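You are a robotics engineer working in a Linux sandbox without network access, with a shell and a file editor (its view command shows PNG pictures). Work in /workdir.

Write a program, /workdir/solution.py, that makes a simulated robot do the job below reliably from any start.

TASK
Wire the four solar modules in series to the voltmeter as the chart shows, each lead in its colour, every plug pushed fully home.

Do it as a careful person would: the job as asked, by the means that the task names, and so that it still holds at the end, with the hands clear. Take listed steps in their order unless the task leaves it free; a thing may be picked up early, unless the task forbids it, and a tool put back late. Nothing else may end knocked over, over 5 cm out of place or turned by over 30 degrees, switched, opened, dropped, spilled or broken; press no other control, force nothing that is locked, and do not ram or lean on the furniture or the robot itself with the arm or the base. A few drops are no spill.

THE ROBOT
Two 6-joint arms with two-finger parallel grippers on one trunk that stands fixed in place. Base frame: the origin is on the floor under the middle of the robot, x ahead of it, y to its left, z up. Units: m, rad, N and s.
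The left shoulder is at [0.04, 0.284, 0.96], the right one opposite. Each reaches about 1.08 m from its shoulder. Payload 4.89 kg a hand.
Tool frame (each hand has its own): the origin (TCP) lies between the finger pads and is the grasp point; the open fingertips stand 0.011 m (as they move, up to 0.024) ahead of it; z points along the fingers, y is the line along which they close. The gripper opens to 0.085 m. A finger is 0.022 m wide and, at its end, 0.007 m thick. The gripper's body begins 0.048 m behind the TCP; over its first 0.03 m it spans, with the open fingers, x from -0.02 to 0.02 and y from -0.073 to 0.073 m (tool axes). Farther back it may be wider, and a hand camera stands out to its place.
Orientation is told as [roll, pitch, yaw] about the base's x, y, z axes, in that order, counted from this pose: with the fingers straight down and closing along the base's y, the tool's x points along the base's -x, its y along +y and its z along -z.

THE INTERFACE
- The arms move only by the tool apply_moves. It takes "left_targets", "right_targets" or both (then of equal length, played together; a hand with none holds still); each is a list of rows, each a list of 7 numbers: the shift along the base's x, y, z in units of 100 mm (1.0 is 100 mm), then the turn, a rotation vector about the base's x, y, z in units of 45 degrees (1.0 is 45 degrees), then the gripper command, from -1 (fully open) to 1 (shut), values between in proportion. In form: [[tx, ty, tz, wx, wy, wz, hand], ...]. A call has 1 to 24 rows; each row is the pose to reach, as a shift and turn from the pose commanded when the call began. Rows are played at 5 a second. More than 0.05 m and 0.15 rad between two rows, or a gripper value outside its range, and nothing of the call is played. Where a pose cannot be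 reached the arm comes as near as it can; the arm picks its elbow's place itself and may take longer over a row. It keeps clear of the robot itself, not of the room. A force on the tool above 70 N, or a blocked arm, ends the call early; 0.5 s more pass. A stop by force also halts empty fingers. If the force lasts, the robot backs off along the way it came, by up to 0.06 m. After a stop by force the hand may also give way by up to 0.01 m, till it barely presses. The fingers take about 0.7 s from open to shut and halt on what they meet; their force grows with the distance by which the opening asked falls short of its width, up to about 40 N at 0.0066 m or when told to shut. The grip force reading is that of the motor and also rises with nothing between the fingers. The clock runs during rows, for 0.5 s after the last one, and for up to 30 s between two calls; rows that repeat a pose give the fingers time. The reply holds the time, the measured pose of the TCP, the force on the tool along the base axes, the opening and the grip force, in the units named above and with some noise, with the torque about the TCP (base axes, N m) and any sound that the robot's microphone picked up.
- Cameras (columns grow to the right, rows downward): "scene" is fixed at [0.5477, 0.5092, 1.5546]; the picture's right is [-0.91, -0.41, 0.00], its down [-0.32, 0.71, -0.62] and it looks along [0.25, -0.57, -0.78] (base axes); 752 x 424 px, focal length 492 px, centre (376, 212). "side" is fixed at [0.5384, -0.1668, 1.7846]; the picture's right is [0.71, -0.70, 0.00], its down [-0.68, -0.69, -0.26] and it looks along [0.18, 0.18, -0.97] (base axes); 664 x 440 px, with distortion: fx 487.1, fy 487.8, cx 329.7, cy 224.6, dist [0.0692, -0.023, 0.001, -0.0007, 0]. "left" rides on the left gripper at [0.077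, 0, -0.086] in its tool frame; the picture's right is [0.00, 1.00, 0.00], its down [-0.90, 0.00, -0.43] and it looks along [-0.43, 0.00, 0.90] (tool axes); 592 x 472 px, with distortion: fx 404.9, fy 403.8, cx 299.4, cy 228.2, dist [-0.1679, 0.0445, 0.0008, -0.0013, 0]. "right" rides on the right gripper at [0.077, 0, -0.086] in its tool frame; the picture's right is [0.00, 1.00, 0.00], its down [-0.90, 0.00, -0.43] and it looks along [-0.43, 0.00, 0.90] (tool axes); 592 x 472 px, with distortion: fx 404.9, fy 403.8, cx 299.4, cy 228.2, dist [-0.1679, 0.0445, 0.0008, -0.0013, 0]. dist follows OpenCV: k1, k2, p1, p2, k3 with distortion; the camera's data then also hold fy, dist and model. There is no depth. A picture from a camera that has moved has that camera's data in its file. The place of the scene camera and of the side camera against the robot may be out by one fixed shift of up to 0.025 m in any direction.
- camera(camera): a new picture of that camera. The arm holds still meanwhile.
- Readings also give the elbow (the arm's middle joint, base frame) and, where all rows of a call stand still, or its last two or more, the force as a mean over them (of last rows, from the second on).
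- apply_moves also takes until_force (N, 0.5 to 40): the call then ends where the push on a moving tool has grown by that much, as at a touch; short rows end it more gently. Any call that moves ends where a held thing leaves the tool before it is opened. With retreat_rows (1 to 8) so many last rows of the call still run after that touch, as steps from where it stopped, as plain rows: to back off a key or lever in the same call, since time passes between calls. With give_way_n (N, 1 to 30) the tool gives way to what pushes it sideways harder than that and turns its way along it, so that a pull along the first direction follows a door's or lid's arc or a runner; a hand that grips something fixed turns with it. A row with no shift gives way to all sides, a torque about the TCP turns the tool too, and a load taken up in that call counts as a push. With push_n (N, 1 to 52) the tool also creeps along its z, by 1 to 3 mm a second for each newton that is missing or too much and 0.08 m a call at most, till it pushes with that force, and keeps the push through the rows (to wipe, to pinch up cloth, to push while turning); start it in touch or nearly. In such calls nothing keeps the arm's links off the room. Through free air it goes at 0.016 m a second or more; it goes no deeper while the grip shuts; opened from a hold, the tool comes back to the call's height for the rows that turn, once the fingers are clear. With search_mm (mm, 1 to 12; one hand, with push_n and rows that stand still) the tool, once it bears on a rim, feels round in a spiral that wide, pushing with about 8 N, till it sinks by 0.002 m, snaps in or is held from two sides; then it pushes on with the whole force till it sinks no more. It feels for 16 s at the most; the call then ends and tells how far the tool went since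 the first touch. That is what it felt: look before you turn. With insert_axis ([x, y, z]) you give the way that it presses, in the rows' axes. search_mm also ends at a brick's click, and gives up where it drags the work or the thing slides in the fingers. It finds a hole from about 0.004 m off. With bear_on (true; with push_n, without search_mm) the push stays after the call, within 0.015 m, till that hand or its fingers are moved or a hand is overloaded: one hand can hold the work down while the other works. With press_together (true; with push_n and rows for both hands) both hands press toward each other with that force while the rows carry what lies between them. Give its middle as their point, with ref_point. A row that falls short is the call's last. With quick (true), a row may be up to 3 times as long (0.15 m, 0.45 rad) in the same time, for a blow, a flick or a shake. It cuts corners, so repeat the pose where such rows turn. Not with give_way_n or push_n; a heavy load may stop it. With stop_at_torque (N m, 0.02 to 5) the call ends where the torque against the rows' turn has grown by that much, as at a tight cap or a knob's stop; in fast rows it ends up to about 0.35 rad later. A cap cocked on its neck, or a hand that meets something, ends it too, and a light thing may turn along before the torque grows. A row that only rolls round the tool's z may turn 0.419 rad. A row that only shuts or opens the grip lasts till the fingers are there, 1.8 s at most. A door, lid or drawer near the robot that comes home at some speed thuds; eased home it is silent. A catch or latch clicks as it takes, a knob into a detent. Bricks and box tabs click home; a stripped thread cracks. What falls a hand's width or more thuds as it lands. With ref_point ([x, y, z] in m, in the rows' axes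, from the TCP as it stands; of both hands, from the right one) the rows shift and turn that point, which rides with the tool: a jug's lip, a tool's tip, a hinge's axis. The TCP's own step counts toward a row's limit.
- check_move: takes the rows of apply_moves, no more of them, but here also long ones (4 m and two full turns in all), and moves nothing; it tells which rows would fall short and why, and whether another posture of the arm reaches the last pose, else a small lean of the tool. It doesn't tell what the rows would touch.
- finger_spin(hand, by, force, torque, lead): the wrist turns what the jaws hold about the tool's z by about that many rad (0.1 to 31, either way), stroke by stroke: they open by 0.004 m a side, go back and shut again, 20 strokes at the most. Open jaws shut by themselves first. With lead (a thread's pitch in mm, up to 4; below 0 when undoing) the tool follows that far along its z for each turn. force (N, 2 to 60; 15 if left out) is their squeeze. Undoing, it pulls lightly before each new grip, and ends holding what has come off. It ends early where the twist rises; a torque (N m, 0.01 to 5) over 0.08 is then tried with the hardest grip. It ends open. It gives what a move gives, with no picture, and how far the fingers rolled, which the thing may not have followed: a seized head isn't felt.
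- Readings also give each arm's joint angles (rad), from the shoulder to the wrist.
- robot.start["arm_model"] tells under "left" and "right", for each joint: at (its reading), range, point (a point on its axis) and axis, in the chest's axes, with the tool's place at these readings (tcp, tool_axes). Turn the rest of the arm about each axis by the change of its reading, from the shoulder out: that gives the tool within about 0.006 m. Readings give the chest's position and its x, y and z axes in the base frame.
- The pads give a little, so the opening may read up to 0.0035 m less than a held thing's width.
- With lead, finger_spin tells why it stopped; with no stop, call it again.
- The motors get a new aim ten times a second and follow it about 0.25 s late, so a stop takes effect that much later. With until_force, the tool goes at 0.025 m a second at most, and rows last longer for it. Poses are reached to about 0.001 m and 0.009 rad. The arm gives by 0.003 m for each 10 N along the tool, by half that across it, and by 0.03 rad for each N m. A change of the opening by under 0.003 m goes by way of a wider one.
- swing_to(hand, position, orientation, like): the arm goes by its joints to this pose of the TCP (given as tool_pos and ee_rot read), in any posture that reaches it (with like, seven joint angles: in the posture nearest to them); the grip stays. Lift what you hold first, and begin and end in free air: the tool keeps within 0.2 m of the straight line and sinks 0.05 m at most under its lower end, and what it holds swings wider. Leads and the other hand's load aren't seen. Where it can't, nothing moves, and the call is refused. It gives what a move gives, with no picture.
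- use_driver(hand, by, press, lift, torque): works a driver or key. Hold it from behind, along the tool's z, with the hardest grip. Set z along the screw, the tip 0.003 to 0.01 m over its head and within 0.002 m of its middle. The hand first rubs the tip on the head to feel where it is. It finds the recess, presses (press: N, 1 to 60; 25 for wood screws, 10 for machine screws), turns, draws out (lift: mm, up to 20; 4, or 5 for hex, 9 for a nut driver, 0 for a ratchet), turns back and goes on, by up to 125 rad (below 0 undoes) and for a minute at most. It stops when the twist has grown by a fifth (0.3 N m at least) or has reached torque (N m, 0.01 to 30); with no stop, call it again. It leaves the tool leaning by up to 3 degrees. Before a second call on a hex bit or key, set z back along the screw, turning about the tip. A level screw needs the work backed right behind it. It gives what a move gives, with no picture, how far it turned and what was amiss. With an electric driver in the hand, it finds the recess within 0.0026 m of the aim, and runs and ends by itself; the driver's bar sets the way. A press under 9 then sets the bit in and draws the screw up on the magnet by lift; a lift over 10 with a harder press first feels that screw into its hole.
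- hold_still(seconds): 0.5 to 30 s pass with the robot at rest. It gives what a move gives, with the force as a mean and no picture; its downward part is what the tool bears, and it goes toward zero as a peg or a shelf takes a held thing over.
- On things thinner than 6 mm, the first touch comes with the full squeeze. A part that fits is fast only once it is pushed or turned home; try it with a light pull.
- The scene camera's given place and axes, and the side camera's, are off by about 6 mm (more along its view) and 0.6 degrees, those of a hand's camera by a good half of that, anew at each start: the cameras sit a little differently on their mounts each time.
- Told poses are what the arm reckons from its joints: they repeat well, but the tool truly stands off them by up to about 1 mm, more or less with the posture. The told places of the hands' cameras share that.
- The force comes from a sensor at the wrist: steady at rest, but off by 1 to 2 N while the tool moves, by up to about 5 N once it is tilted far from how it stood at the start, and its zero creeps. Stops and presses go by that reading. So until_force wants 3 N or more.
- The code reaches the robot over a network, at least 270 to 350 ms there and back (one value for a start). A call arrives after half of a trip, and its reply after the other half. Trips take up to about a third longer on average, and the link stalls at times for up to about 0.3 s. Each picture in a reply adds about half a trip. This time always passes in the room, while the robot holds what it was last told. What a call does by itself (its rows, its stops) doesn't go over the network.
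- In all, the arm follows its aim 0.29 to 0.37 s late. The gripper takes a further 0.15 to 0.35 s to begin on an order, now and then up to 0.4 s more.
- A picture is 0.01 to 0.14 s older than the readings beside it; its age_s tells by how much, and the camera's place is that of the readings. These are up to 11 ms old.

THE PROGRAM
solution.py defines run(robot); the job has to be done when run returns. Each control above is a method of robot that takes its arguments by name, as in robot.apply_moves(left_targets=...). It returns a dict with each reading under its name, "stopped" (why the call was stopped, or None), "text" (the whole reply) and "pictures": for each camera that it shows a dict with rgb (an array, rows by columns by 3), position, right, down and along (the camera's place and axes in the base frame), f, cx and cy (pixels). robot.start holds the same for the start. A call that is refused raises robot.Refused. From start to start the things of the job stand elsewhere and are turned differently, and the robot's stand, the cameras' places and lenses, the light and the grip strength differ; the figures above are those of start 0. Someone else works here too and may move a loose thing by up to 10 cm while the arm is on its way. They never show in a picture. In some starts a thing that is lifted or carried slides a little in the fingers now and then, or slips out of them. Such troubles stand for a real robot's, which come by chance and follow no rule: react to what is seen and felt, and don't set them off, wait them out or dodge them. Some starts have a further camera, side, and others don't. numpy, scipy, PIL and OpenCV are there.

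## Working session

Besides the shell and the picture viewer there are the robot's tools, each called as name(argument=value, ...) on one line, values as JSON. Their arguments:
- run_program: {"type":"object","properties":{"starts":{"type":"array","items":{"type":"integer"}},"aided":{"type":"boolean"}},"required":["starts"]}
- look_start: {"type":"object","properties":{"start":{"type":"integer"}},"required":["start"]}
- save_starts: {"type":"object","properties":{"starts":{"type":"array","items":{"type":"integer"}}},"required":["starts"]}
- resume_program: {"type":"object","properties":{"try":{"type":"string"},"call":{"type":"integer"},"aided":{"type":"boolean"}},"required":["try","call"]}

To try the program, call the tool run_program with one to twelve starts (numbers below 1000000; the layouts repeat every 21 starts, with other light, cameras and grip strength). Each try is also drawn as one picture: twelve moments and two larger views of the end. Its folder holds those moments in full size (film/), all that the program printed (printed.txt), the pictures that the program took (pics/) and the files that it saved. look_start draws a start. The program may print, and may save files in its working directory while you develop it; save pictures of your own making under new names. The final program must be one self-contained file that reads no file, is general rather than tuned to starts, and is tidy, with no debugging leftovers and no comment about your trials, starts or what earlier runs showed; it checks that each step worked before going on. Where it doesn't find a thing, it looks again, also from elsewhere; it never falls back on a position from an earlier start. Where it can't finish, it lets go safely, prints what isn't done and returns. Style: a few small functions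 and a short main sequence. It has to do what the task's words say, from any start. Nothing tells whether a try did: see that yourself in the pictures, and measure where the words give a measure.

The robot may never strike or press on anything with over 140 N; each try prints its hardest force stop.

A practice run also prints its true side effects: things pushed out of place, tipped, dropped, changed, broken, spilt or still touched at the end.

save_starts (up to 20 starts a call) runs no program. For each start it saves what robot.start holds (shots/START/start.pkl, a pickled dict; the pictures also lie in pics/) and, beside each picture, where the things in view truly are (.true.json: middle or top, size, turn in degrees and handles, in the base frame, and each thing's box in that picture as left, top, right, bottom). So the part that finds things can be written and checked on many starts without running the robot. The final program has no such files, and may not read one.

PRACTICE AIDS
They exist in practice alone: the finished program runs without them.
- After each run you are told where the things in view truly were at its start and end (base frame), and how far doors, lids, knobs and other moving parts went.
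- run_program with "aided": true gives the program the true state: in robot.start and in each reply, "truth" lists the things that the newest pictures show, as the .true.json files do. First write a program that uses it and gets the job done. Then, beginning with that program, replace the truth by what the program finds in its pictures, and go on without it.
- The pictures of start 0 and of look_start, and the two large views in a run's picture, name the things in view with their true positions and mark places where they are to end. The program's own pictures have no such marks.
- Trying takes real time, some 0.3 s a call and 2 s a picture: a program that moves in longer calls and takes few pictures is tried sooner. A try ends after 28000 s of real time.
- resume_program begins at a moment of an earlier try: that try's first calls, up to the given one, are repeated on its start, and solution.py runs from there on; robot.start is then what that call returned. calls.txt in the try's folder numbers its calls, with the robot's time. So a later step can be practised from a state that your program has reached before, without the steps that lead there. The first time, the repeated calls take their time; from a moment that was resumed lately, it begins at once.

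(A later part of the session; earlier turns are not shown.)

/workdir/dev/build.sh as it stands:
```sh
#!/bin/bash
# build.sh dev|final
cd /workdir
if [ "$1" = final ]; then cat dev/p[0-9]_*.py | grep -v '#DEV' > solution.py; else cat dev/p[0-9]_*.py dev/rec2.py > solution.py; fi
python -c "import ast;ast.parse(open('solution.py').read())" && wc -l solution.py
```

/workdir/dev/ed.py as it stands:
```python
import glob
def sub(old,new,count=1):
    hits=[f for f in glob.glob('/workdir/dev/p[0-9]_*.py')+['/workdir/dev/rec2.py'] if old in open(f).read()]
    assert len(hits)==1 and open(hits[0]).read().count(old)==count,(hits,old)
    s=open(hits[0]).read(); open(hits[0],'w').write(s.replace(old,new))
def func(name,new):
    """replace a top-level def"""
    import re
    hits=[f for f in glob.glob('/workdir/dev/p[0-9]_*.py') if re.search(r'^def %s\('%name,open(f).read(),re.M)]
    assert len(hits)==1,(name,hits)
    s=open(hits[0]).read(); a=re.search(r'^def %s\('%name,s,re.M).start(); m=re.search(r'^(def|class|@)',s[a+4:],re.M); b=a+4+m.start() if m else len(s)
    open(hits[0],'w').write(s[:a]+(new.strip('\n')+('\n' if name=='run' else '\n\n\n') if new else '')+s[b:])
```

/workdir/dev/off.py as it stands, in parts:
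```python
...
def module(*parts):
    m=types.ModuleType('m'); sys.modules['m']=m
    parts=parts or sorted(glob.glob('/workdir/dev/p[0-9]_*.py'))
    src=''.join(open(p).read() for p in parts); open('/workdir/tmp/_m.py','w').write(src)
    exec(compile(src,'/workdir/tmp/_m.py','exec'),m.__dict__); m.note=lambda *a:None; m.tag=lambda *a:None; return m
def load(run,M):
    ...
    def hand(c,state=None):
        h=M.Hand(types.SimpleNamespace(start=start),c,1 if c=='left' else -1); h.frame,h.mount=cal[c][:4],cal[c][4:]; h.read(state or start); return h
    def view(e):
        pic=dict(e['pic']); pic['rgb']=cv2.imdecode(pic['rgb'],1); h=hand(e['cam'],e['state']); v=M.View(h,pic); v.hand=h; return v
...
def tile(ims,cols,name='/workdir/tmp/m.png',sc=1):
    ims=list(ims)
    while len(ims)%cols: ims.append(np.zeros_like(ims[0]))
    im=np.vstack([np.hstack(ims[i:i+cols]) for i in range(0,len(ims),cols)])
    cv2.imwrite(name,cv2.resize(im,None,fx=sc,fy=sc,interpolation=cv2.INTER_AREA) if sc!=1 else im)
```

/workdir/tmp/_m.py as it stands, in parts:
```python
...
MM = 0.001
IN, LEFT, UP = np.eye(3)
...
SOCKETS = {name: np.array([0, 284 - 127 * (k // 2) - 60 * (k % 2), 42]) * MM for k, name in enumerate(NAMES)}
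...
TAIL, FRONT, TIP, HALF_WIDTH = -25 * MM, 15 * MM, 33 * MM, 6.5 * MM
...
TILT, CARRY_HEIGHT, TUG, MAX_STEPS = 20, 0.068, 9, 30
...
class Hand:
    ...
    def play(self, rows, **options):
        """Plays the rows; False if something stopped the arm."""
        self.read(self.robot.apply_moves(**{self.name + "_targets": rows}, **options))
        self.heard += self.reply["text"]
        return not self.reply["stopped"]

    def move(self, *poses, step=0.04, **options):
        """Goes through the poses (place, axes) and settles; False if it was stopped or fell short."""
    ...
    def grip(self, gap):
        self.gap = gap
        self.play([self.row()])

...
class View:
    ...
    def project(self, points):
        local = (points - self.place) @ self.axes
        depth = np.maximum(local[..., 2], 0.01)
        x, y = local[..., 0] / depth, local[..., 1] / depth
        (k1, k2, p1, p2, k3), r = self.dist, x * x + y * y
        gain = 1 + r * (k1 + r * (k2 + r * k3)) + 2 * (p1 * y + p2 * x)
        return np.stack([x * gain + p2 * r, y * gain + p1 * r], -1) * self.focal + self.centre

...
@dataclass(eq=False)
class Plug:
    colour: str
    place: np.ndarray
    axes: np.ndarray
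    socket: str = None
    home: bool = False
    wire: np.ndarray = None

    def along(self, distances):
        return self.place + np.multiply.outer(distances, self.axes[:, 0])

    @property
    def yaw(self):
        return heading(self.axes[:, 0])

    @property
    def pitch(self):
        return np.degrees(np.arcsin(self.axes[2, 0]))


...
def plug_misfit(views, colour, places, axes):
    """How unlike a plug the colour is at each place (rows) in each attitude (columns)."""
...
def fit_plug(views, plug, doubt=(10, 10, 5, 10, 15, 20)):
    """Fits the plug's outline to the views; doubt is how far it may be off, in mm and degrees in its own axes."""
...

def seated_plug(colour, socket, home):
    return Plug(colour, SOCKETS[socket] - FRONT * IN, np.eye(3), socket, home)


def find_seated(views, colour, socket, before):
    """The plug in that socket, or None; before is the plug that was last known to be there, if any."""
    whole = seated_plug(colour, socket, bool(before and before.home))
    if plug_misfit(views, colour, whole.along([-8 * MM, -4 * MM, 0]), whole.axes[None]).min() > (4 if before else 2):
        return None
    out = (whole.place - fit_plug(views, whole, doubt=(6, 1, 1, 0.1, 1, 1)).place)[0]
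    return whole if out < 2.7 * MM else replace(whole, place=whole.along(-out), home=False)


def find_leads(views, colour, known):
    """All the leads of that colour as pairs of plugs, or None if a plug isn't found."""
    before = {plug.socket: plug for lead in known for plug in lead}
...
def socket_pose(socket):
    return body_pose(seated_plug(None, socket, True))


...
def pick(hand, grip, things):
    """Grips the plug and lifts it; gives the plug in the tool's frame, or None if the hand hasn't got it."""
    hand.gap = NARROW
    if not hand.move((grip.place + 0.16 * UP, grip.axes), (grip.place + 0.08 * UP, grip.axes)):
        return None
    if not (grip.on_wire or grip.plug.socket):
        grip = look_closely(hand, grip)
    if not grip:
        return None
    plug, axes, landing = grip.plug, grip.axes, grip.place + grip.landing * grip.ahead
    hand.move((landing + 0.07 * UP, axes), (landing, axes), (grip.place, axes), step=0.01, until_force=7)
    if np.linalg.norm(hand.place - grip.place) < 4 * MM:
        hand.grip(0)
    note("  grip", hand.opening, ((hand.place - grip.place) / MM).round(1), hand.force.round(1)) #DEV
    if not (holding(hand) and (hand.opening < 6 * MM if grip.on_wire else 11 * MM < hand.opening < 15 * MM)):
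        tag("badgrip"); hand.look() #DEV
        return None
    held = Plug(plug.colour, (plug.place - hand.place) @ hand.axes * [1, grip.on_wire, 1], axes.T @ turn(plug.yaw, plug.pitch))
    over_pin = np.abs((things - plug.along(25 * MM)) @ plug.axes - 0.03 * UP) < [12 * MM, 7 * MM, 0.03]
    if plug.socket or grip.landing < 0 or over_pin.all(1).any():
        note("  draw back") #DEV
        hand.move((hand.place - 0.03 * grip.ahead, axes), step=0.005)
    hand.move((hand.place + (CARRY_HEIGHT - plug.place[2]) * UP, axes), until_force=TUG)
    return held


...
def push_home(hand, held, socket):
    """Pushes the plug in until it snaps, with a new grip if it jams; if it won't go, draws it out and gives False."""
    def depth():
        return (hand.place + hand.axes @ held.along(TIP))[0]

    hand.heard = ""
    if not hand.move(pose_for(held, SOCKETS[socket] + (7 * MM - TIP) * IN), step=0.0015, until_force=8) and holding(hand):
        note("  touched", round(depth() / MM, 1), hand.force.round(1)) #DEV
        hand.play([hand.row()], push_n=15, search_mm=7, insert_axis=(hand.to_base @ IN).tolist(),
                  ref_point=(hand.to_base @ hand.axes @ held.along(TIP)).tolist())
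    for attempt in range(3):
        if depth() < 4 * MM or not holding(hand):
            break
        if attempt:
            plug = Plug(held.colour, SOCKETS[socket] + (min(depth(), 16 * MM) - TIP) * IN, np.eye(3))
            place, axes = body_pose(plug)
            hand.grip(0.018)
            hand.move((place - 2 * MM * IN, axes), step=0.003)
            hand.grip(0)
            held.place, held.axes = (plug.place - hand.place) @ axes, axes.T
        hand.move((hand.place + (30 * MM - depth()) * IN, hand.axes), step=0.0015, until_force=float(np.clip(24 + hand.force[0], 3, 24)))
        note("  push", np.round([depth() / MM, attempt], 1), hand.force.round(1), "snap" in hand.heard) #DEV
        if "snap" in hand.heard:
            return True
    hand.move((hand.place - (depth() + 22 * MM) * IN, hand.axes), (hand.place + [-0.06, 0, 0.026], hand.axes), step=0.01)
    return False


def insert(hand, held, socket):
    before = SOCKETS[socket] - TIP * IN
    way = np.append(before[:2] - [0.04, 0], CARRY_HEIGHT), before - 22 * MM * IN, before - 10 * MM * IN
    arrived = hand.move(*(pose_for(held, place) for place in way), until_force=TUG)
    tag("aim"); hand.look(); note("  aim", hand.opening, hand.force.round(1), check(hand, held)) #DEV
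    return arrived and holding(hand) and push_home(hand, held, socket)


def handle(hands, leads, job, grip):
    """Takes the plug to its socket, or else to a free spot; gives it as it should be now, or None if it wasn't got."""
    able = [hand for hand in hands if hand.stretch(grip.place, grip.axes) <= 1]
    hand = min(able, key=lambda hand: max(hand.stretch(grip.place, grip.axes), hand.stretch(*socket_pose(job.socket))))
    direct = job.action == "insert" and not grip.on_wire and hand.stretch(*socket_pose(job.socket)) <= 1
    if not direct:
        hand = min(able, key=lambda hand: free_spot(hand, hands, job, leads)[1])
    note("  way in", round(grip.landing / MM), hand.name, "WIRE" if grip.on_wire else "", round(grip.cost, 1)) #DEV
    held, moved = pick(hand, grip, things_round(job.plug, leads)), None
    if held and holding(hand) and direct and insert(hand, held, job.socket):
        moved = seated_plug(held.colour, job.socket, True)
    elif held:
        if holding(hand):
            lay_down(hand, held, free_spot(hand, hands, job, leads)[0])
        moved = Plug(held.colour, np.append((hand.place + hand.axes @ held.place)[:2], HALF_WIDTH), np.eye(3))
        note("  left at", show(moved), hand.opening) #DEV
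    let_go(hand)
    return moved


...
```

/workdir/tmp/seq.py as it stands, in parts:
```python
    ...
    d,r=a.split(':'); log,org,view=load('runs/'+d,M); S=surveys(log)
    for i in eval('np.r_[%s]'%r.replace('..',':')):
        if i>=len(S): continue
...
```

View /workdir/tmp/m.png

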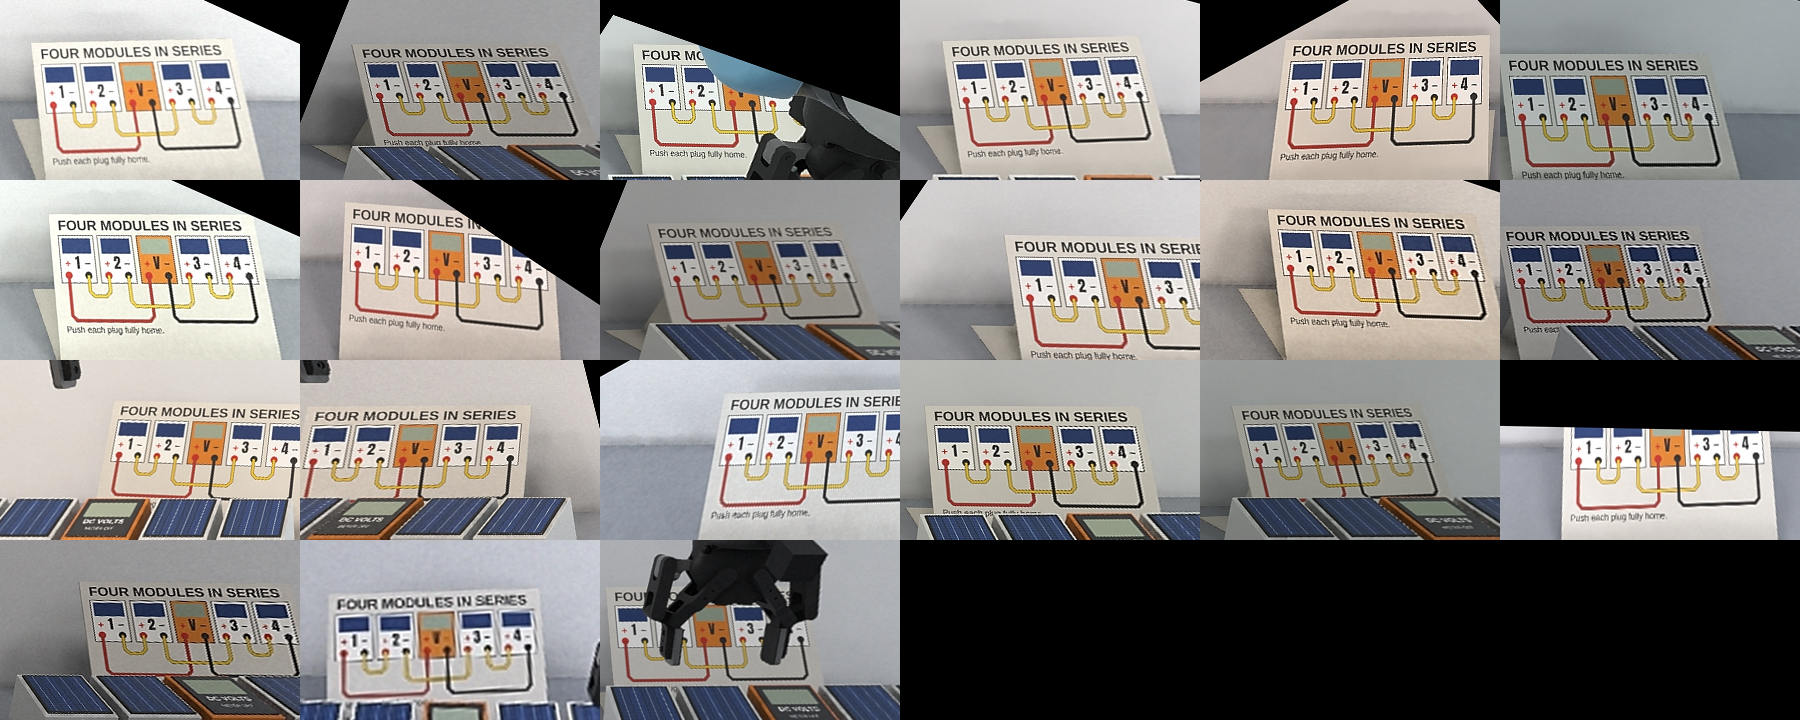

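```bash
cd /workdir && python - <<'E'
import sys; sys.path.insert(0,'dev')
from ed import *
sub('''class Plug:
    colour: str''','''class Plug:
    """A plug is home once it has snapped in, and for as long as it seems no farther out than its leeway."""
    colour: str''')
sub('''    wire: np.ndarray = None

''','''    leeway: float = 5 * MM
    wire: np.ndarray = None

''')
func('seated_plug','''
def seated_plug(colour, socket):
    return Plug(colour, SOCKETS[socket] - FRONT * IN, np.eye(3), socket, home=True)
''')
func('find_seated','''
def find_seated(views, colour, socket, before):
    """The plug in that socket, or None; before is the plug that was last known to be there, if any."""
    plug = seated_plug(colour, socket)
    if plug_misfit(views, colour, plug.along([-8 * MM, -4 * MM, 0]), plug.axes[None]).min() > (4.5 if before else 2.8):
        return None
    out = (plug.place - fit_plug(views, plug, doubt=(6, 1, 1, 0.1, 1, 1)).place)[0]
    if before and before.home and out < before.leeway:
        return replace(plug, leeway=min(plug.leeway, out + 2 * MM))
    return replace(plug, place=plug.along(-out), home=False)
''')
sub("seated_plug(None, socket, True)","seated_plug(None, socket)")
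sub("seated_plug(held.colour, job.socket, True)","seated_plug(held.colour, job.socket)")
sub('''        self.heard += self.reply["text"]
''','''        self.heard += "".join(line for line in self.reply["text"].splitlines() if line.startswith("heard"))
''')
sub('''        if "snap" in hand.heard:
''','''        if hand.heard.rfind("snap") > hand.heard.rfind("pop"):
''')
sub("for attempt in range(3):","for attempt in range(4):")
sub('''    hand.move((hand.place + (CARRY_HEIGHT - plug.place[2]) * UP, axes), until_force=TUG)
''','''    elif grip.on_wire:
        hand.move((hand.place + 6 * MM * UP, axes))
    x, _, z = hand.place + hand.axes @ held.place
    raised = hand.place + (CARRY_HEIGHT - z) * UP
    hand.move((raised, axes), (raised - max(x + 0.06, 0) * IN, axes), until_force=TUG)
''')
E
dev/build.sh dev
```

```text
853 solution.py
```

run_program(starts=[1046,1048,1051,1052,1054,1056,1064,1066,1068,1057])

```text
start 1046: the program ran to its end; ended at 616 s after 221 calls; force stops 0; side effects: none; picture: runs/011_start1046/film.png
truly, at the start (base frame, m): red lead middle [0.728, 0.208, 0.743]; red plug middle [0.822, 0.294, 0.746], turned -66.0 degrees; red plug middle [0.855, 0.221, 0.746], turned -66.0 degrees; yellow lead middle [0.695, 0.053, 0.743]; yellow plug middle [0.781, 0.149, 0.746], turned -57.0 degrees; yellow plug middle [0.819, 0.079, 0.746], turned -62.0 degrees; yellow lead middle [0.671, -0.069, 0.743]; yellow plug middle [0.792, -0.018, 0.746], turned -82.0 degrees; yellow plug middle [0.791, -0.095, 0.746], turned -88.0 degrees; yellow lead middle [0.684, -0.204, 0.743]; yellow plug middle [0.795, -0.14, 0.746], turned -78.0 degrees; yellow plug middle [0.811, -0.218, 0.746], turned -78.0 degrees; black lead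 middle [0.754, -0.447, 0.743]; black plug middle [0.835, -0.348, 0.746], turned -57.0 degrees; black plug middle [0.878, -0.415, 0.746], turned -57.0 degrees
truly, at the end (base frame, m): red lead middle [0.796, 0.132, 0.77]; red plug middle [0.886, 0.0, 0.782], turned -90.0 degrees; red plug middle [0.886, 0.254, 0.782], turned -90.0 degrees; yellow lead middle [0.774, 0.129, 0.762]; yellow plug middle [0.886, 0.194, 0.782], turned -90.0 degrees; yellow plug middle [0.886, 0.127, 0.782], turned -90.0 degrees; yellow lead middle [0.775, -0.03, 0.76]; yellow plug middle [0.886, 0.067, 0.782], turned -90.0 degrees; yellow plug middle [0.886, -0.127, 0.782], turned -90.0 degrees; yellow lead middle [0.774, -0.189, 0.762]; yellow plug middle [0.886, -0.187, 0.782], turned -90.0 degrees; yellow plug middle [0.886, -0.254, 0.782], turned -90.0 degrees; black lead middle [0.796, -0.192, 0.769]; black plug middle [0.886, -0.314, 0.782], turned -90.0 degrees; black plug middle [0.886, -0.061, 0.782], turned -90.0 degrees

start 1048: the program ran to its end; ended at 664 s after 224 calls; force stops 0; side effects: none; picture: runs/011_start1048/film.png
truly, at the start (base frame, m): red lead middle [0.757, 0.373, 0.743]; red plug middle [0.883, 0.355, 0.746], turned -116.0 degrees; red plug middle [0.847, 0.284, 0.746], turned -116.0 degrees; yellow lead middle [0.727, 0.235, 0.743]; yellow plug middle [0.854, 0.218, 0.746], turned -116.0 degrees; yellow plug middle [0.819, 0.146, 0.746], turned -116.0 degrees; yellow lead middle [0.723, 0.041, 0.743]; yellow plug middle [0.838, 0.097, 0.746], turned -82.0 degrees; yellow plug middle [0.848, 0.018, 0.746], turned -82.0 degrees; yellow lead middle [0.638, -0.046, 0.743]; yellow plug middle [0.765, -0.035, 0.746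], turned -103.0 degrees; yellow plug middle [0.747, -0.113, 0.746], turned -103.0 degrees; black lead middle [0.687, -0.305, 0.743]; black plug middle [0.807, -0.261, 0.746], turned -88.0 degrees; black plug middle [0.809, -0.341, 0.746], turned -88.0 degrees
truly, at the end (base frame, m): red lead middle [0.791, 0.132, 0.771]; red plug middle [0.886, 0.0, 0.782], turned -90.0 degrees; red plug middle [0.886, 0.254, 0.782], turned -90.0 degrees; yellow lead middle [0.772, 0.134, 0.761]; yellow plug middle [0.886, 0.194, 0.782], turned -90.0 degrees; yellow plug middle [0.886, 0.127, 0.782], turned -90.0 degrees; yellow lead middle [0.774, -0.031, 0.761]; yellow plug middle [0.886, 0.067, 0.782], turned -90.0 degrees; yellow plug middle [0.886, -0.127, 0.782], turned -90.0 degrees; yellow lead middle [0.772, -0.194, 0.761]; yellow plug middle [0.886, -0.187, 0.782], turned -90.0 degrees; yellow plug middle [0.886, -0.254, 0.782], turned -90.0 degrees; black lead middle [0.791, -0.192, 0.771]; black plug middle [0.886, -0.314, 0.782], turned -90.0 degrees; black plug middle [0.886, -0.06, 0.782], turned -90.0 degrees

start 1051: the program ran to its end; ended at 603 s after 209 calls; force stops 0; side effects: none; picture: runs/011_start1051/film.png
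truly, at the start (base frame, m): red lead middle [0.626, 0.115, 0.743]; red plug middle [0.728, 0.194, 0.746], turned -71.0 degrees; red plug middle [0.752, 0.117, 0.747], turned -70.0 degrees; yellow lead middle [0.741, 0.114, 0.743]; yellow plug middle [0.856, 0.169, 0.746], turned -83.0 degrees; yellow plug middle [0.866, 0.089, 0.746], turned -83.0 degrees; yellow lead middle [0.698, -0.024, 0.743]; yellow plug middle [0.825, -0.024, 0.746], turned -109.0 degrees; yellow plug middle [0.8, -0.1, 0.746], turned -109.0 degrees; yellow lead middle [0.674, -0.172, 0.743]; yellow plug middle [0.802, -0.171, 0.746], turned -108.0 degrees; yellow plug middle [0.777, -0.248, 0.746], turned -108.0 degrees; black lead middle [0.676, -0.361, 0.743]; black plug middle [0.79, -0.303, 0.746], turned -81.0 degrees; black plug middle [0.802, -0.382, 0.746], turned -81.0 degrees
truly, at the end (base frame, m): red lead middle [0.789, 0.12, 0.765]; red plug middle [0.886, 0.0, 0.782], turned -90.0 degrees; red plug middle [0.886, 0.254, 0.782], turned -90.0 degrees; yellow lead middle [0.785, 0.125, 0.761]; yellow plug middle [0.886, 0.194, 0.782], turned -90.0 degrees; yellow plug middle [0.886, 0.127, 0.782], turned -90.0 degrees; yellow lead middle [0.774, -0.03, 0.761]; yellow plug middle [0.886, 0.067, 0.782], turned -90.0 degrees; yellow plug middle [0.886, -0.127, 0.782], turned -90.0 degrees; yellow lead middle [0.773, -0.19, 0.761]; yellow plug middle [0.886, -0.187, 0.782], turned -90.0 degrees; yellow plug middle [0.886, -0.254, 0.782], turned -90.0 degrees; black lead middle [0.794, -0.192, 0.769]; black plug middle [0.886, -0.314, 0.782], turned -90.0 degrees; black plug middle [0.886, -0.06, 0.782], turned -90.0 degrees

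start 1052: the program ran to its end; ended at 739 s after 258 calls; force stops 0; side effects: none; picture: runs/011_start1052/film.png
truly, at the start (base frame, m): red lead middle [0.574, 0.174, 0.738]; red plug middle [0.694, 0.216, 0.746], turned -90.0 degrees; red plug middle [0.695, 0.136, 0.747], turned -90.0 degrees; yellow lead middle [0.702, 0.111, 0.743]; yellow plug middle [0.823, 0.136, 0.746], turned -93.0 degrees; yellow plug middle [0.819, 0.056, 0.746], turned -93.0 degrees; yellow lead middle [0.671, -0.082, 0.743]; yellow plug middle [0.779, -0.014, 0.746], turned -76.0 degrees; yellow plug middle [0.798, -0.092, 0.746], turned -79.0 degrees; yellow lead middle [0.67, -0.153, 0.744]; yellow plug middle [0.798, -0.14, 0.746], turned -99.0 degrees; yellow plug middle [0.779, -0.219, 0.746], turned -104.0 degrees; black lead middle [0.591, -0.319, 0.741]; black plug middle [0.711, -0.273, 0.746], turned -87.0 degrees; black plug middle [0.715, -0.353, 0.746], turned -87.0 degrees
truly, at the end (base frame, m): red lead middle [0.795, 0.125, 0.771]; red plug middle [0.886, 0.0, 0.782], turned -90.0 degrees; red plug middle [0.886, 0.254, 0.782], turned -90.0 degrees; yellow lead middle [0.769, 0.169, 0.762]; yellow plug middle [0.886, 0.194, 0.782], turned -90.0 degrees; yellow plug middle [0.886, 0.127, 0.782], turned -90.0 degrees; yellow lead middle [0.787, -0.053, 0.76]; yellow plug middle [0.886, 0.067, 0.782], turned -90.0 degrees; yellow plug middle [0.886, -0.127, 0.782], turned -60.0 degrees; yellow lead middle [0.782, -0.177, 0.761]; yellow plug middle [0.886, -0.187, 0.782], turned -90.0 degrees; yellow plug middle [0.886, -0.254, 0.782], turned -90.0 degrees; black lead middle [0.792, -0.186, 0.771]; black plug middle [0.886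, -0.314, 0.782], turned -90.0 degrees; black plug middle [0.886, -0.06, 0.782], turned -90.0 degrees

start 1054: the program ran to its end; ended at 674 s after 232 calls; force stops 0; side effects: none; picture: runs/011_start1054/film.png
truly, at the start (base frame, m): red lead middle [0.599, 0.258, 0.742]; red plug middle [0.723, 0.288, 0.746], turned -95.0 degrees; red plug middle [0.716, 0.208, 0.746], turned -95.0 degrees; yellow lead middle [0.696, 0.1, 0.743]; yellow plug middle [0.822, 0.121, 0.746], turned -99.0 degrees; yellow plug middle [0.81, 0.042, 0.746], turned -99.0 degrees; yellow lead middle [0.718, -0.144, 0.743]; yellow plug middle [0.84, -0.106, 0.746], turned -92.0 degrees; yellow plug middle [0.839, -0.186, 0.746], turned -91.0 degrees; yellow lead middle [0.626, -0.149, 0.743]; yellow plug middle [0.749, -0.117, 0.747], turned -92.0 degrees; yellow plug middle [0.744, -0.194, 0.746], turned -93.0 degrees; black lead middle [0.671, -0.262, 0.743]; black plug middle [0.795, -0.294, 0.746], turned -123.0 degrees; black plug middle [0.752, -0.361, 0.746], turned -123.0 degrees
truly, at the end (base frame, m): red lead middle [0.792, 0.121, 0.766]; red plug middle [0.886, 0.0, 0.782], turned -90.0 degrees; red plug middle [0.886, 0.254, 0.782], turned -90.0 degrees; yellow lead middle [0.785, 0.124, 0.761]; yellow plug middle [0.886, 0.194, 0.782], turned -90.0 degrees; yellow plug middle [0.886, 0.127, 0.782], turned -90.0 degrees; yellow lead middle [0.804, -0.05, 0.766]; yellow plug middle [0.886, -0.127, 0.782], turned -90.0 degrees; yellow plug middle [0.886, 0.067, 0.782], turned -90.0 degrees; yellow lead middle [0.789, -0.169, 0.763]; yellow plug middle [0.886, -0.187, 0.782], turned -90.0 degrees; yellow plug middle [0.886, -0.254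, 0.782], turned -90.0 degrees; black lead middle [0.796, -0.183, 0.772]; black plug middle [0.886, -0.314, 0.782], turned -90.0 degrees; black plug middle [0.886, -0.06, 0.782], turned -90.0 degrees

start 1056: the program ran to its end; ended at 767 s after 261 calls; force stops 0; side effects: none; picture: runs/011_start1056/film.png
truly, at the start (base frame, m): red lead middle [0.665, 0.188, 0.743]; red plug middle [0.785, 0.232, 0.746], turned -88.0 degrees; red plug middle [0.787, 0.152, 0.746], turned -88.0 degrees; yellow lead middle [0.625, -0.07, 0.743]; yellow plug middle [0.735, -0.005, 0.746], turned -78.0 degrees; yellow plug middle [0.752, -0.083, 0.746], turned -78.0 degrees; yellow lead middle [0.708, -0.172, 0.743]; yellow plug middle [0.842, -0.151, 0.746], turned -101.0 degrees; yellow plug middle [0.812, -0.233, 0.746], turned -91.0 degrees; yellow lead middle [0.723, -0.243, 0.744]; yellow plug middle [0.841, -0.194, 0.746], turned -86.0 degrees; yellow plug middle [0.847, -0.273, 0.746], turned -86.0 degrees; black lead middle [0.715, -0.43, 0.743]; black plug middle [0.828, -0.37, 0.746], turned -80.0 degrees; black plug middle [0.841, -0.449, 0.746], turned -80.0 degrees
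truly, at the end (base frame, m): red lead middle [0.795, 0.081, 0.771]; red plug middle [0.886, -0.05, 0.782], turned -90.0 degrees; red plug middle [0.886, 0.204, 0.782], turned -90.0 degrees; yellow lead middle [0.774, 0.078, 0.761]; yellow plug middle [0.886, 0.144, 0.782], turned -90.0 degrees; yellow plug middle [0.886, 0.077, 0.782], turned -90.0 degrees; yellow lead middle [0.784, -0.107, 0.764]; yellow plug middle [0.886, -0.177, 0.782], turned -96.0 degrees; yellow plug middle [0.886, 0.017, 0.782], turned 95.0 degrees; yellow lead middle [0.777, -0.232, 0.761]; yellow plug middle [0.886, -0.237, 0.782], turned -90.0 degrees; yellow plug middle [0.886, -0.304, 0.782], turned -90.0 degrees; black lead middle [0.793, -0.239, 0.77]; black plug middle [0.886, -0.364, 0.782], turned -90.0 degrees; black plug middle [0.886, -0.11, 0.782], turned -90.0 degrees

start 1064: the program ran to its end; ended at 679 s after 225 calls; force stops 0; side effects: none; picture: runs/011_start1064/film.png
truly, at the start (base frame, m): red lead middle [0.652, 0.332, 0.743]; red plug middle [0.775, 0.364, 0.746], turned -94.0 degrees; red plug middle [0.77, 0.284, 0.746], turned -94.0 degrees; yellow lead middle [0.622, 0.041, 0.744]; yellow plug middle [0.745, 0.081, 0.746], turned -91.0 degrees; yellow plug middle [0.742, 0.003, 0.747], turned -88.0 degrees; yellow lead middle [0.698, 0.098, 0.743]; yellow plug middle [0.815, 0.16, 0.746], turned -80.0 degrees; yellow plug middle [0.819, 0.081, 0.746], turned -78.0 degrees; yellow lead middle [0.716, 0.009, 0.744]; yellow plug middle [0.839, -0.017, 0.746], turned -117.0 degrees; yellow plug middle [0.803, -0.086, 0.746], turned -121.0 degrees; black lead middle [0.675, -0.348, 0.743]; black plug middle [0.774, -0.268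, 0.746], turned -69.0 degrees; black plug middle [0.802, -0.342, 0.746], turned -69.0 degrees
truly, at the end (base frame, m): red lead middle [0.791, 0.179, 0.771]; red plug middle [0.886, 0.05, 0.782], turned -90.0 degrees; red plug middle [0.886, 0.304, 0.782], turned -90.0 degrees; yellow lead middle [0.774, 0.019, 0.761]; yellow plug middle [0.886, 0.117, 0.782], turned -90.0 degrees; yellow plug middle [0.886, -0.077, 0.782], turned -90.0 degrees; yellow lead middle [0.777, 0.175, 0.759]; yellow plug middle [0.886, 0.244, 0.782], turned -90.0 degrees; yellow plug middle [0.886, 0.177, 0.782], turned -90.0 degrees; yellow lead middle [0.773, -0.143, 0.761]; yellow plug middle [0.886, -0.137, 0.782], turned -90.0 degrees; yellow plug middle [0.886, -0.204, 0.782], turned -90.0 degrees; black lead middle [0.791, -0.141, 0.773]; black plug middle [0.886, -0.264, 0.782], turned -90.0 degrees; black plug middle [0.886, -0.01, 0.782], turned -90.0 degrees

start 1066: the program ran to its end; ended at 644 s after 236 calls; force stops 0; side effects: none; picture: runs/011_start1066/film.png
truly, at the start (base frame, m): red lead middle [0.603, 0.157, 0.742]; red plug middle [0.714, 0.219, 0.746], turned -79.0 degrees; red plug middle [0.729, 0.141, 0.746], turned -79.0 degrees; yellow lead middle [0.716, 0.192, 0.748]; yellow plug middle [0.841, 0.209, 0.746], turned -101.0 degrees; yellow plug middle [0.825, 0.131, 0.746], turned -101.0 degrees; yellow lead middle [0.726, 0.062, 0.743]; yellow plug middle [0.85, 0.095, 0.746], turned -94.0 degrees; yellow plug middle [0.845, 0.015, 0.746], turned -94.0 degrees; yellow lead middle [0.683, -0.104, 0.743]; yellow plug middle [0.806, -0.138, 0.746], turned -124.0 degrees; yellow plug middle [0.762, -0.205, 0.746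], turned -124.0 degrees; black lead middle [0.673, -0.272, 0.743]; black plug middle [0.8, -0.261, 0.746], turned -104.0 degrees; black plug middle [0.781, -0.339, 0.746], turned -104.0 degrees
truly, at the end (base frame, m): red lead middle [0.809, 0.115, 0.78]; red plug middle [0.886, 0.0, 0.782], turned -91.0 degrees; red plug middle [0.886, 0.253, 0.782], turned -90.0 degrees; yellow lead middle [0.798, 0.12, 0.772]; yellow plug middle [0.872, 0.239, 0.746], turned 151.0 degrees; yellow plug middle [0.886, 0.127, 0.782], turned -90.0 degrees; yellow lead middle [0.704, 0.028, 0.743]; yellow plug middle [0.807, 0.059, 0.746], turned -94.0 degrees; yellow plug middle [0.842, 0.016, 0.746], turned -88.0 degrees; yellow lead middle [0.683, -0.104, 0.743]; yellow plug middle [0.806, -0.138, 0.746], turned -124.0 degrees; yellow plug middle [0.762, -0.205, 0.746], turned -124.0 degrees; black lead middle [0.791, -0.189, 0.769]; black plug middle [0.886, -0.314, 0.782], turned -90.0 degrees; black plug middle [0.886, -0.06, 0.782], turned -90.0 degrees
Not done: the yellow lead from 1- to 2+.
Not done: the yellow lead from 3- to 4+.
Not done: the yellow lead from 2- to 3+.

start 1068: the program ran to its end; ended at 619 s after 209 calls; force stops 0; side effects: none; picture: runs/011_start1068/film.png
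truly, at the start (base frame, m): red lead middle [0.636, 0.117, 0.744]; red plug middle [0.705, 0.226, 0.746], turned -53.0 degrees; red plug middle [0.753, 0.162, 0.746], turned -53.0 degrees; yellow lead middle [0.663, 0.025, 0.744]; yellow plug middle [0.768, 0.086, 0.746], turned -77.0 degrees; yellow plug middle [0.794, 0.017, 0.746], turned -78.0 degrees; yellow lead middle [0.704, -0.131, 0.743]; yellow plug middle [0.792, -0.038, 0.746], turned -62.0 degrees; yellow plug middle [0.83, -0.109, 0.746], turned -61.0 degrees; yellow lead middle [0.628, -0.219, 0.743]; yellow plug middle [0.735, -0.149, 0.747], turned -74.0 degrees; yellow plug middle [0.755, -0.227, 0.746], turned -76.0 degrees; black lead middle [0.729, -0.414, 0.743]; black plug middle [0.851, -0.378, 0.746], turned -92.0 degrees; black plug middle [0.849, -0.458, 0.746], turned -92.0 degrees
truly, at the end (base frame, m): red lead middle [0.794, 0.075, 0.773]; red plug middle [0.886, -0.05, 0.782], turned -90.0 degrees; red plug middle [0.886, 0.204, 0.782], turned -90.0 degrees; yellow lead middle [0.767, 0.106, 0.761]; yellow plug middle [0.886, 0.144, 0.782], turned -90.0 degrees; yellow plug middle [0.886, 0.077, 0.782], turned -90.0 degrees; yellow lead middle [0.774, -0.081, 0.76]; yellow plug middle [0.886, 0.017, 0.782], turned -90.0 degrees; yellow plug middle [0.886, -0.177, 0.782], turned -90.0 degrees; yellow lead middle [0.774, -0.239, 0.761]; yellow plug middle [0.886, -0.237, 0.782], turned -90.0 degrees; yellow plug middle [0.886, -0.304, 0.782], turned -90.0 degrees; black lead middle [0.796, -0.242, 0.768]; black plug middle [0.886, -0.364, 0.782], turned -90.0 degrees; black plug middle [0.886, -0.11, 0.782], turned -89.0 degrees

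start 1057: the program ran to its end; ended at 537 s after 194 calls; force stops 0; side effects: none; picture: runs/011_start1057/film.png
truly, at the start (base frame, m): red lead middle [0.728, 0.287, 0.744]; red plug middle [0.815, 0.381, 0.746], turned -60.0 degrees; red plug middle [0.852, 0.311, 0.746], turned -60.0 degrees; yellow lead middle [0.693, 0.203, 0.743]; yellow plug middle [0.819, 0.179, 0.746], turned -116.0 degrees; yellow plug middle [0.78, 0.111, 0.746], turned -121.0 degrees; yellow lead middle [0.697, -0.013, 0.743]; yellow plug middle [0.809, 0.048, 0.746], turned -80.0 degrees; yellow plug middle [0.823, -0.03, 0.746], turned -80.0 degrees; yellow lead middle [0.661, -0.173, 0.743]; yellow plug middle [0.756, -0.087, 0.746], turned -66.0 degrees; yellow plug middle [0.788, -0.16, 0.746], turned -66.0 degrees; black lead middle [0.719, -0.304, 0.743]; black plug middle [0.831, -0.244, 0.746], turned -80.0 degrees; black plug middle [0.845, -0.323, 0.746], turned -80.0 degrees
truly, at the end (base frame, m): red lead middle [0.792, 0.178, 0.77]; red plug middle [0.886, 0.05, 0.782], turned -90.0 degrees; red plug middle [0.886, 0.304, 0.782], turned -90.0 degrees; yellow lead middle [0.768, 0.204, 0.76]; yellow plug middle [0.886, 0.244, 0.782], turned -90.0 degrees; yellow plug middle [0.886, 0.177, 0.782], turned -90.0 degrees; yellow lead middle [0.774, 0.02, 0.761]; yellow plug middle [0.886, 0.117, 0.782], turned -90.0 degrees; yellow plug middle [0.886, -0.077, 0.782], turned -90.0 degrees; yellow lead middle [0.77, -0.148, 0.761]; yellow plug middle [0.886, -0.137, 0.782], turned -90.0 degrees; yellow plug middle [0.886, -0.204, 0.782], turned -90.0 degrees; black lead middle [0.79, -0.142, 0.775]; black plug middle [0.886, -0.264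, 0.782], turned -90.0 degrees; black plug middle [0.886, -0.01, 0.782], turned -90.0 degrees
```

```bash
cd /workdir && python tmp/brief.py 011_start1066+ 011_start1052 011_start1054 011_start1056 011_start1046 | cut -c1-170; export OMP_NUM_THREADS=1 OPENBLAS_NUM_THREADS=1;  cat > tmp/half.py <<'E'
import sys; sys.path.insert(0,'dev')
from off import *
# run:surveys:viewindex  -> rectified single view
M=module(); ims=[]
for a in sys.argv[1:]:
    d,r,k=a.split(':'); log,org,view=load('runs/'+d,M); S=[[e for e in log[max(i-11,0):i+1] if e['tag']=='survey'][-4:] for i,e in enumerate(log) if 'leads' in e]
    for i in eval('np.r_[%s]'%r.replace('..',':')):
        if i>=len(S): continue
        v=view(S[i][int(k)]); y0=[0.17,-0.08,0.25,-0.25][int(k)]; res=0.001
        P=np.stack(np.meshgrid(np.arange(0.03,-0.27,-res),y0+np.arange(0.19,-0.19,-res),[0.01],indexing='ij'),-1)[:,:,0]
        uv=v.project(P).astype(np.float32); im=cv2.remap(v.picture['rgb'],uv[...,0],uv[...,1],cv2.INTER_CUBIC)[...,::-1].copy()
        cv2.putText(im,'%s %d'%(d[4:],i),(5,292),0,.5,(0,0,0),1); ims.append(im)
tile(ims,4)
E
python tmp/half.py 011_start1066:0,1,2,4..9:2
```

```text
== 011_start1066
STEP 0 call 24 red [-186, 249, 6] yaw 11 pitch 2  -> V+ ASIDE  
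      left at red [-170.0, 348.8, 6.5] yaw 0 pitch 0 0.0127
STEP 1 call 39 red [-170, 172, 6] yaw -19 pitch -0  -> 1+  
STEP 2 call 56 black [-119, -307, 5] yaw -14 pitch -4  -> V- ASIDE  
      left at black [-124.7, -350.1, 6.5] yaw 0 pitch 0 0.0127
STEP 3 call 71 black [-99, -229, 4] yaw 1 pitch -4  -> 4-   
      aim 0.0127 [ 0.2 -0.9 0.8] 
      [call 79 t=209.1] ["stopped in row 11 (right hand): touch] 
      touched -0.1 [-0.2 -0.5 0.5] 
      [call 80 t=213.7] ['the right tool went since the first touch: [0.0156, 0.0013, 0.0002]', 'heard: snap', 'stopped in row 1 (right hand): it sank and bears again, or
      [call 81 t=215.9] ["stopped in row 7 (right hand): touch]
STEP 4 call 89 yellow [-51, 125, 6] yaw -4 pitch -2  -> 2- ASIDE  
      left at yellow [-94.6, 89.9, 6.5] yaw 0 pitch 0 0.0127
STEP 5 call 104 yellow [-120, 191, 7] yaw -44 pitch -0  -> 2+   
      missing ['yellow'] 
      missing ['yellow'] 
      missing ['yellow']
STEP 6 call 133 red [-166, 329, 13] yaw 73 pitch -17  -> V+   
      aim 0.0127 [ 0.6 -0.3 0.9] 
      [call 141 t=383.2] ["stopped in row 11 (left hand): touch] 
      touched 0.8 [-0.6 -0. 1. ] 
      [call 142 t=400.7] ['the left tool went since the first touch: [0.0, 0.0009, 0.0059]'] 
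      [call 145 t=423.2] ["stopped in row 3 (left hand): touch] 
      left at red [-169.9, 390.2, 6.5] yaw 0 pitch 0 0.0127
STEP 7 call 153 yellow [-39, 269, 7] yaw -15 pitch 0  -> 1-   
      way in -5 left 0.8 
      [call 156 t=451.2] ["stopped in row 8 (left hand): touch] 
      grip 0.0256 [-5.6 1.4 32.5] [0.1 0.3 3. ] 
      missing ['yellow'] 
      missing ['yellow']
STEP 8 call 177 red [-167, 390, 7] yaw 33 pitch -4  -> V+   
      aim 0.0137 [0.8 0.2 1.3] 
      [call 185 t=526.4] ["stopped in row 12 (left hand): touch] 
      touched 1.1 [-0.3 0.5 1.2] 
      [call 186 t=532.4] ['the left tool went since the first touch: [0.0179, 0.0016, -0.0007]', 'heard: snap', 'stopped in row 1 (left hand): it sank and bears again, or
      [call 187 t=534.8] ["stopped in row 8 (left hand): touch] 
      missing ['yellow'] 
      missing ['yellow'] 
      missing ['yellow']
STEP 9 call 207 black [-112, -363, 5] yaw -20 pitch -6  -> V-   
      missing ['yellow'] 
      missing ['yellow'] 
      missing ['yellow']
STEP 10 call 236 None -> None
   plain
== 011_start1052
STEP 0 call 24 red [-206, 246, 7] yaw 1 pitch 5  -> V+ ASIDE  
      left at red [-169.5, 349.9, 6.5] yaw 0 pitch 0 0.0127
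STEP 2 call 56 black [-186, -322, 3] yaw 4 pitch 1  -> V- ASIDE  
      left at black [-169.6, -349.8, 6.5] yaw 0 pitch 0 0.0132
STEP 9 call 173 yellow [-34, -59, 7] yaw 36 pitch -1  -> 3+   
      way in 0 right WIRE 5.8 
      grip 0.0029 [0.4 0. 1.4] [-0.3 -0.5 4.5] 
      [call 180 t=506.7] ["stopped in row 4 (right hand): touch] 
      left at yellow [-79.2, -59.9, 6.5] yaw 0 pitch 0 0.0029
STEP 10 call 188 yellow [-67, -44, 10] yaw 18 pitch -12  -> 3+   
      grip 0.0173 [ 0.7 -0.2 -0.5] [ 0.1 -0.2 0.9]
STEP 11 call 207 yellow [-69, -43, 8] yaw 12 pitch -3  -> 3+   
      way in 0 right 4.0 
      pairing [46.5 59.9]
STEP 12 call 224 red [-154, 376, 6] yaw 47 pitch -11  -> V+   
      pairing [48.7 60.5]
   plain 1:1+ 3:4- 4:1- 5:2+ 6:4+ 7:3- 8:2- 13:V- 14:None
== 011_start1054
STEP 0 call 24 red [-178, 318, 6] yaw -6 pitch 1  -> V+ ASIDE  
      left at red [-169.8, 350.5, 6.5] yaw 0 pitch 0 0.0128
STEP 5 call 107 yellow [-61, -155, 6] yaw -0 pitch 1  -> 3+ ASIDE  
      left at yellow [-80.2, -20.3, 6.5] yaw 0 pitch 0 0.0128
STEP 7 call 139 yellow [-141, -95, 6] yaw 21 pitch 0  -> 3-   
      way in 20 right 4.2 
      push [23.1 0. ] [-20.8 -3.3 -0.5] False 
      [call 152 t=425.4] ["stopped in row 8 (right hand): touch] 
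      push [18.1 1. ] [ 0.1 -2.2 1.3] False
   plain 1:1+ 2:4- 3:1- 4:2+ 6:4+ 8:2- 9:3+ 10:V+ 11:V- 12:None
== 011_start1056
STEP 0 call 24 red [-116, 312, 7] yaw 2 pitch -2  -> V+ ASIDE  
      left at red [-109.8, 349.9, 6.5] yaw 0 pitch 0 0.0129
STEP 3 call 73 yellow [-166, 74, 7] yaw 12 pitch -2  -> 1-   
      aim 0.0129 [-0.4 -1. -0.7] 
      [call 81 t=212.2] ["stopped in row 11 (left hand): touch] 
      touched 0.6 [-0.8 -0.1 -1.2] 
      [call 82 t=215.9] ['the left tool went since the first touch: [0.0078, -0.0002, -0.001]', 'stopped in row 1 (left hand): it sank and bears again, or is held from tw
      [call 83 t=218.3] ["stopped in row 8 (left hand): touch] 
      push [11.4 0. ] [-1.7 -0.8 2.8] False
STEP 5 call 112 yellow [-89, -152, 6] yaw -1 pitch -1  -> 3+ ASIDE  
      left at yellow [-94.5, -9.7, 6.5] yaw 0 pitch 0 0.0129
STEP 9 call 178 yellow [-33, -18, 7] yaw -30 pitch -0  -> 3+   
      way in 0 left WIRE 5.8 
      grip 0.0023 [-0.6 -0.6 1.1] [-1. -2.3 2.7] 
      [call 184 t=523.8] ["stopped in row 3 (left hand): touch] 
      [call 185 t=527.4] ["stopped in row 4 (left hand): touch] 
      left at yellow [-114.9, 20.5, 6.5] yaw 0 pitch 0 0.0023 
      [call 187 t=532.2] ['heard: pop']
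   plain 1:1+ 2:4- 4:2+ 6:4+ 7:3- 8:2- 10:3+ 11:2- 12:V+ 13:V- 14:None
== 011_start1046
STEP 0 call 24 red [-78, 322, 7] yaw 24 pitch 2  -> V+ ASIDE  
      left at red [-79.7, 349.9, 6.5] yaw 0 pitch 0 0.0127
STEP 4 call 90 yellow [-74, 106, 7] yaw -10 pitch -2  -> 2+   
      missing ['black']
STEP 9 call 181 red [-76, 352, 7] yaw 7 pitch 1  -> V+   
      missing ['black']
   plain 1:1+ 2:4- 3:1- 5:4+ 6:3- 7:2- 8:3+ 10:V- 11:None
```

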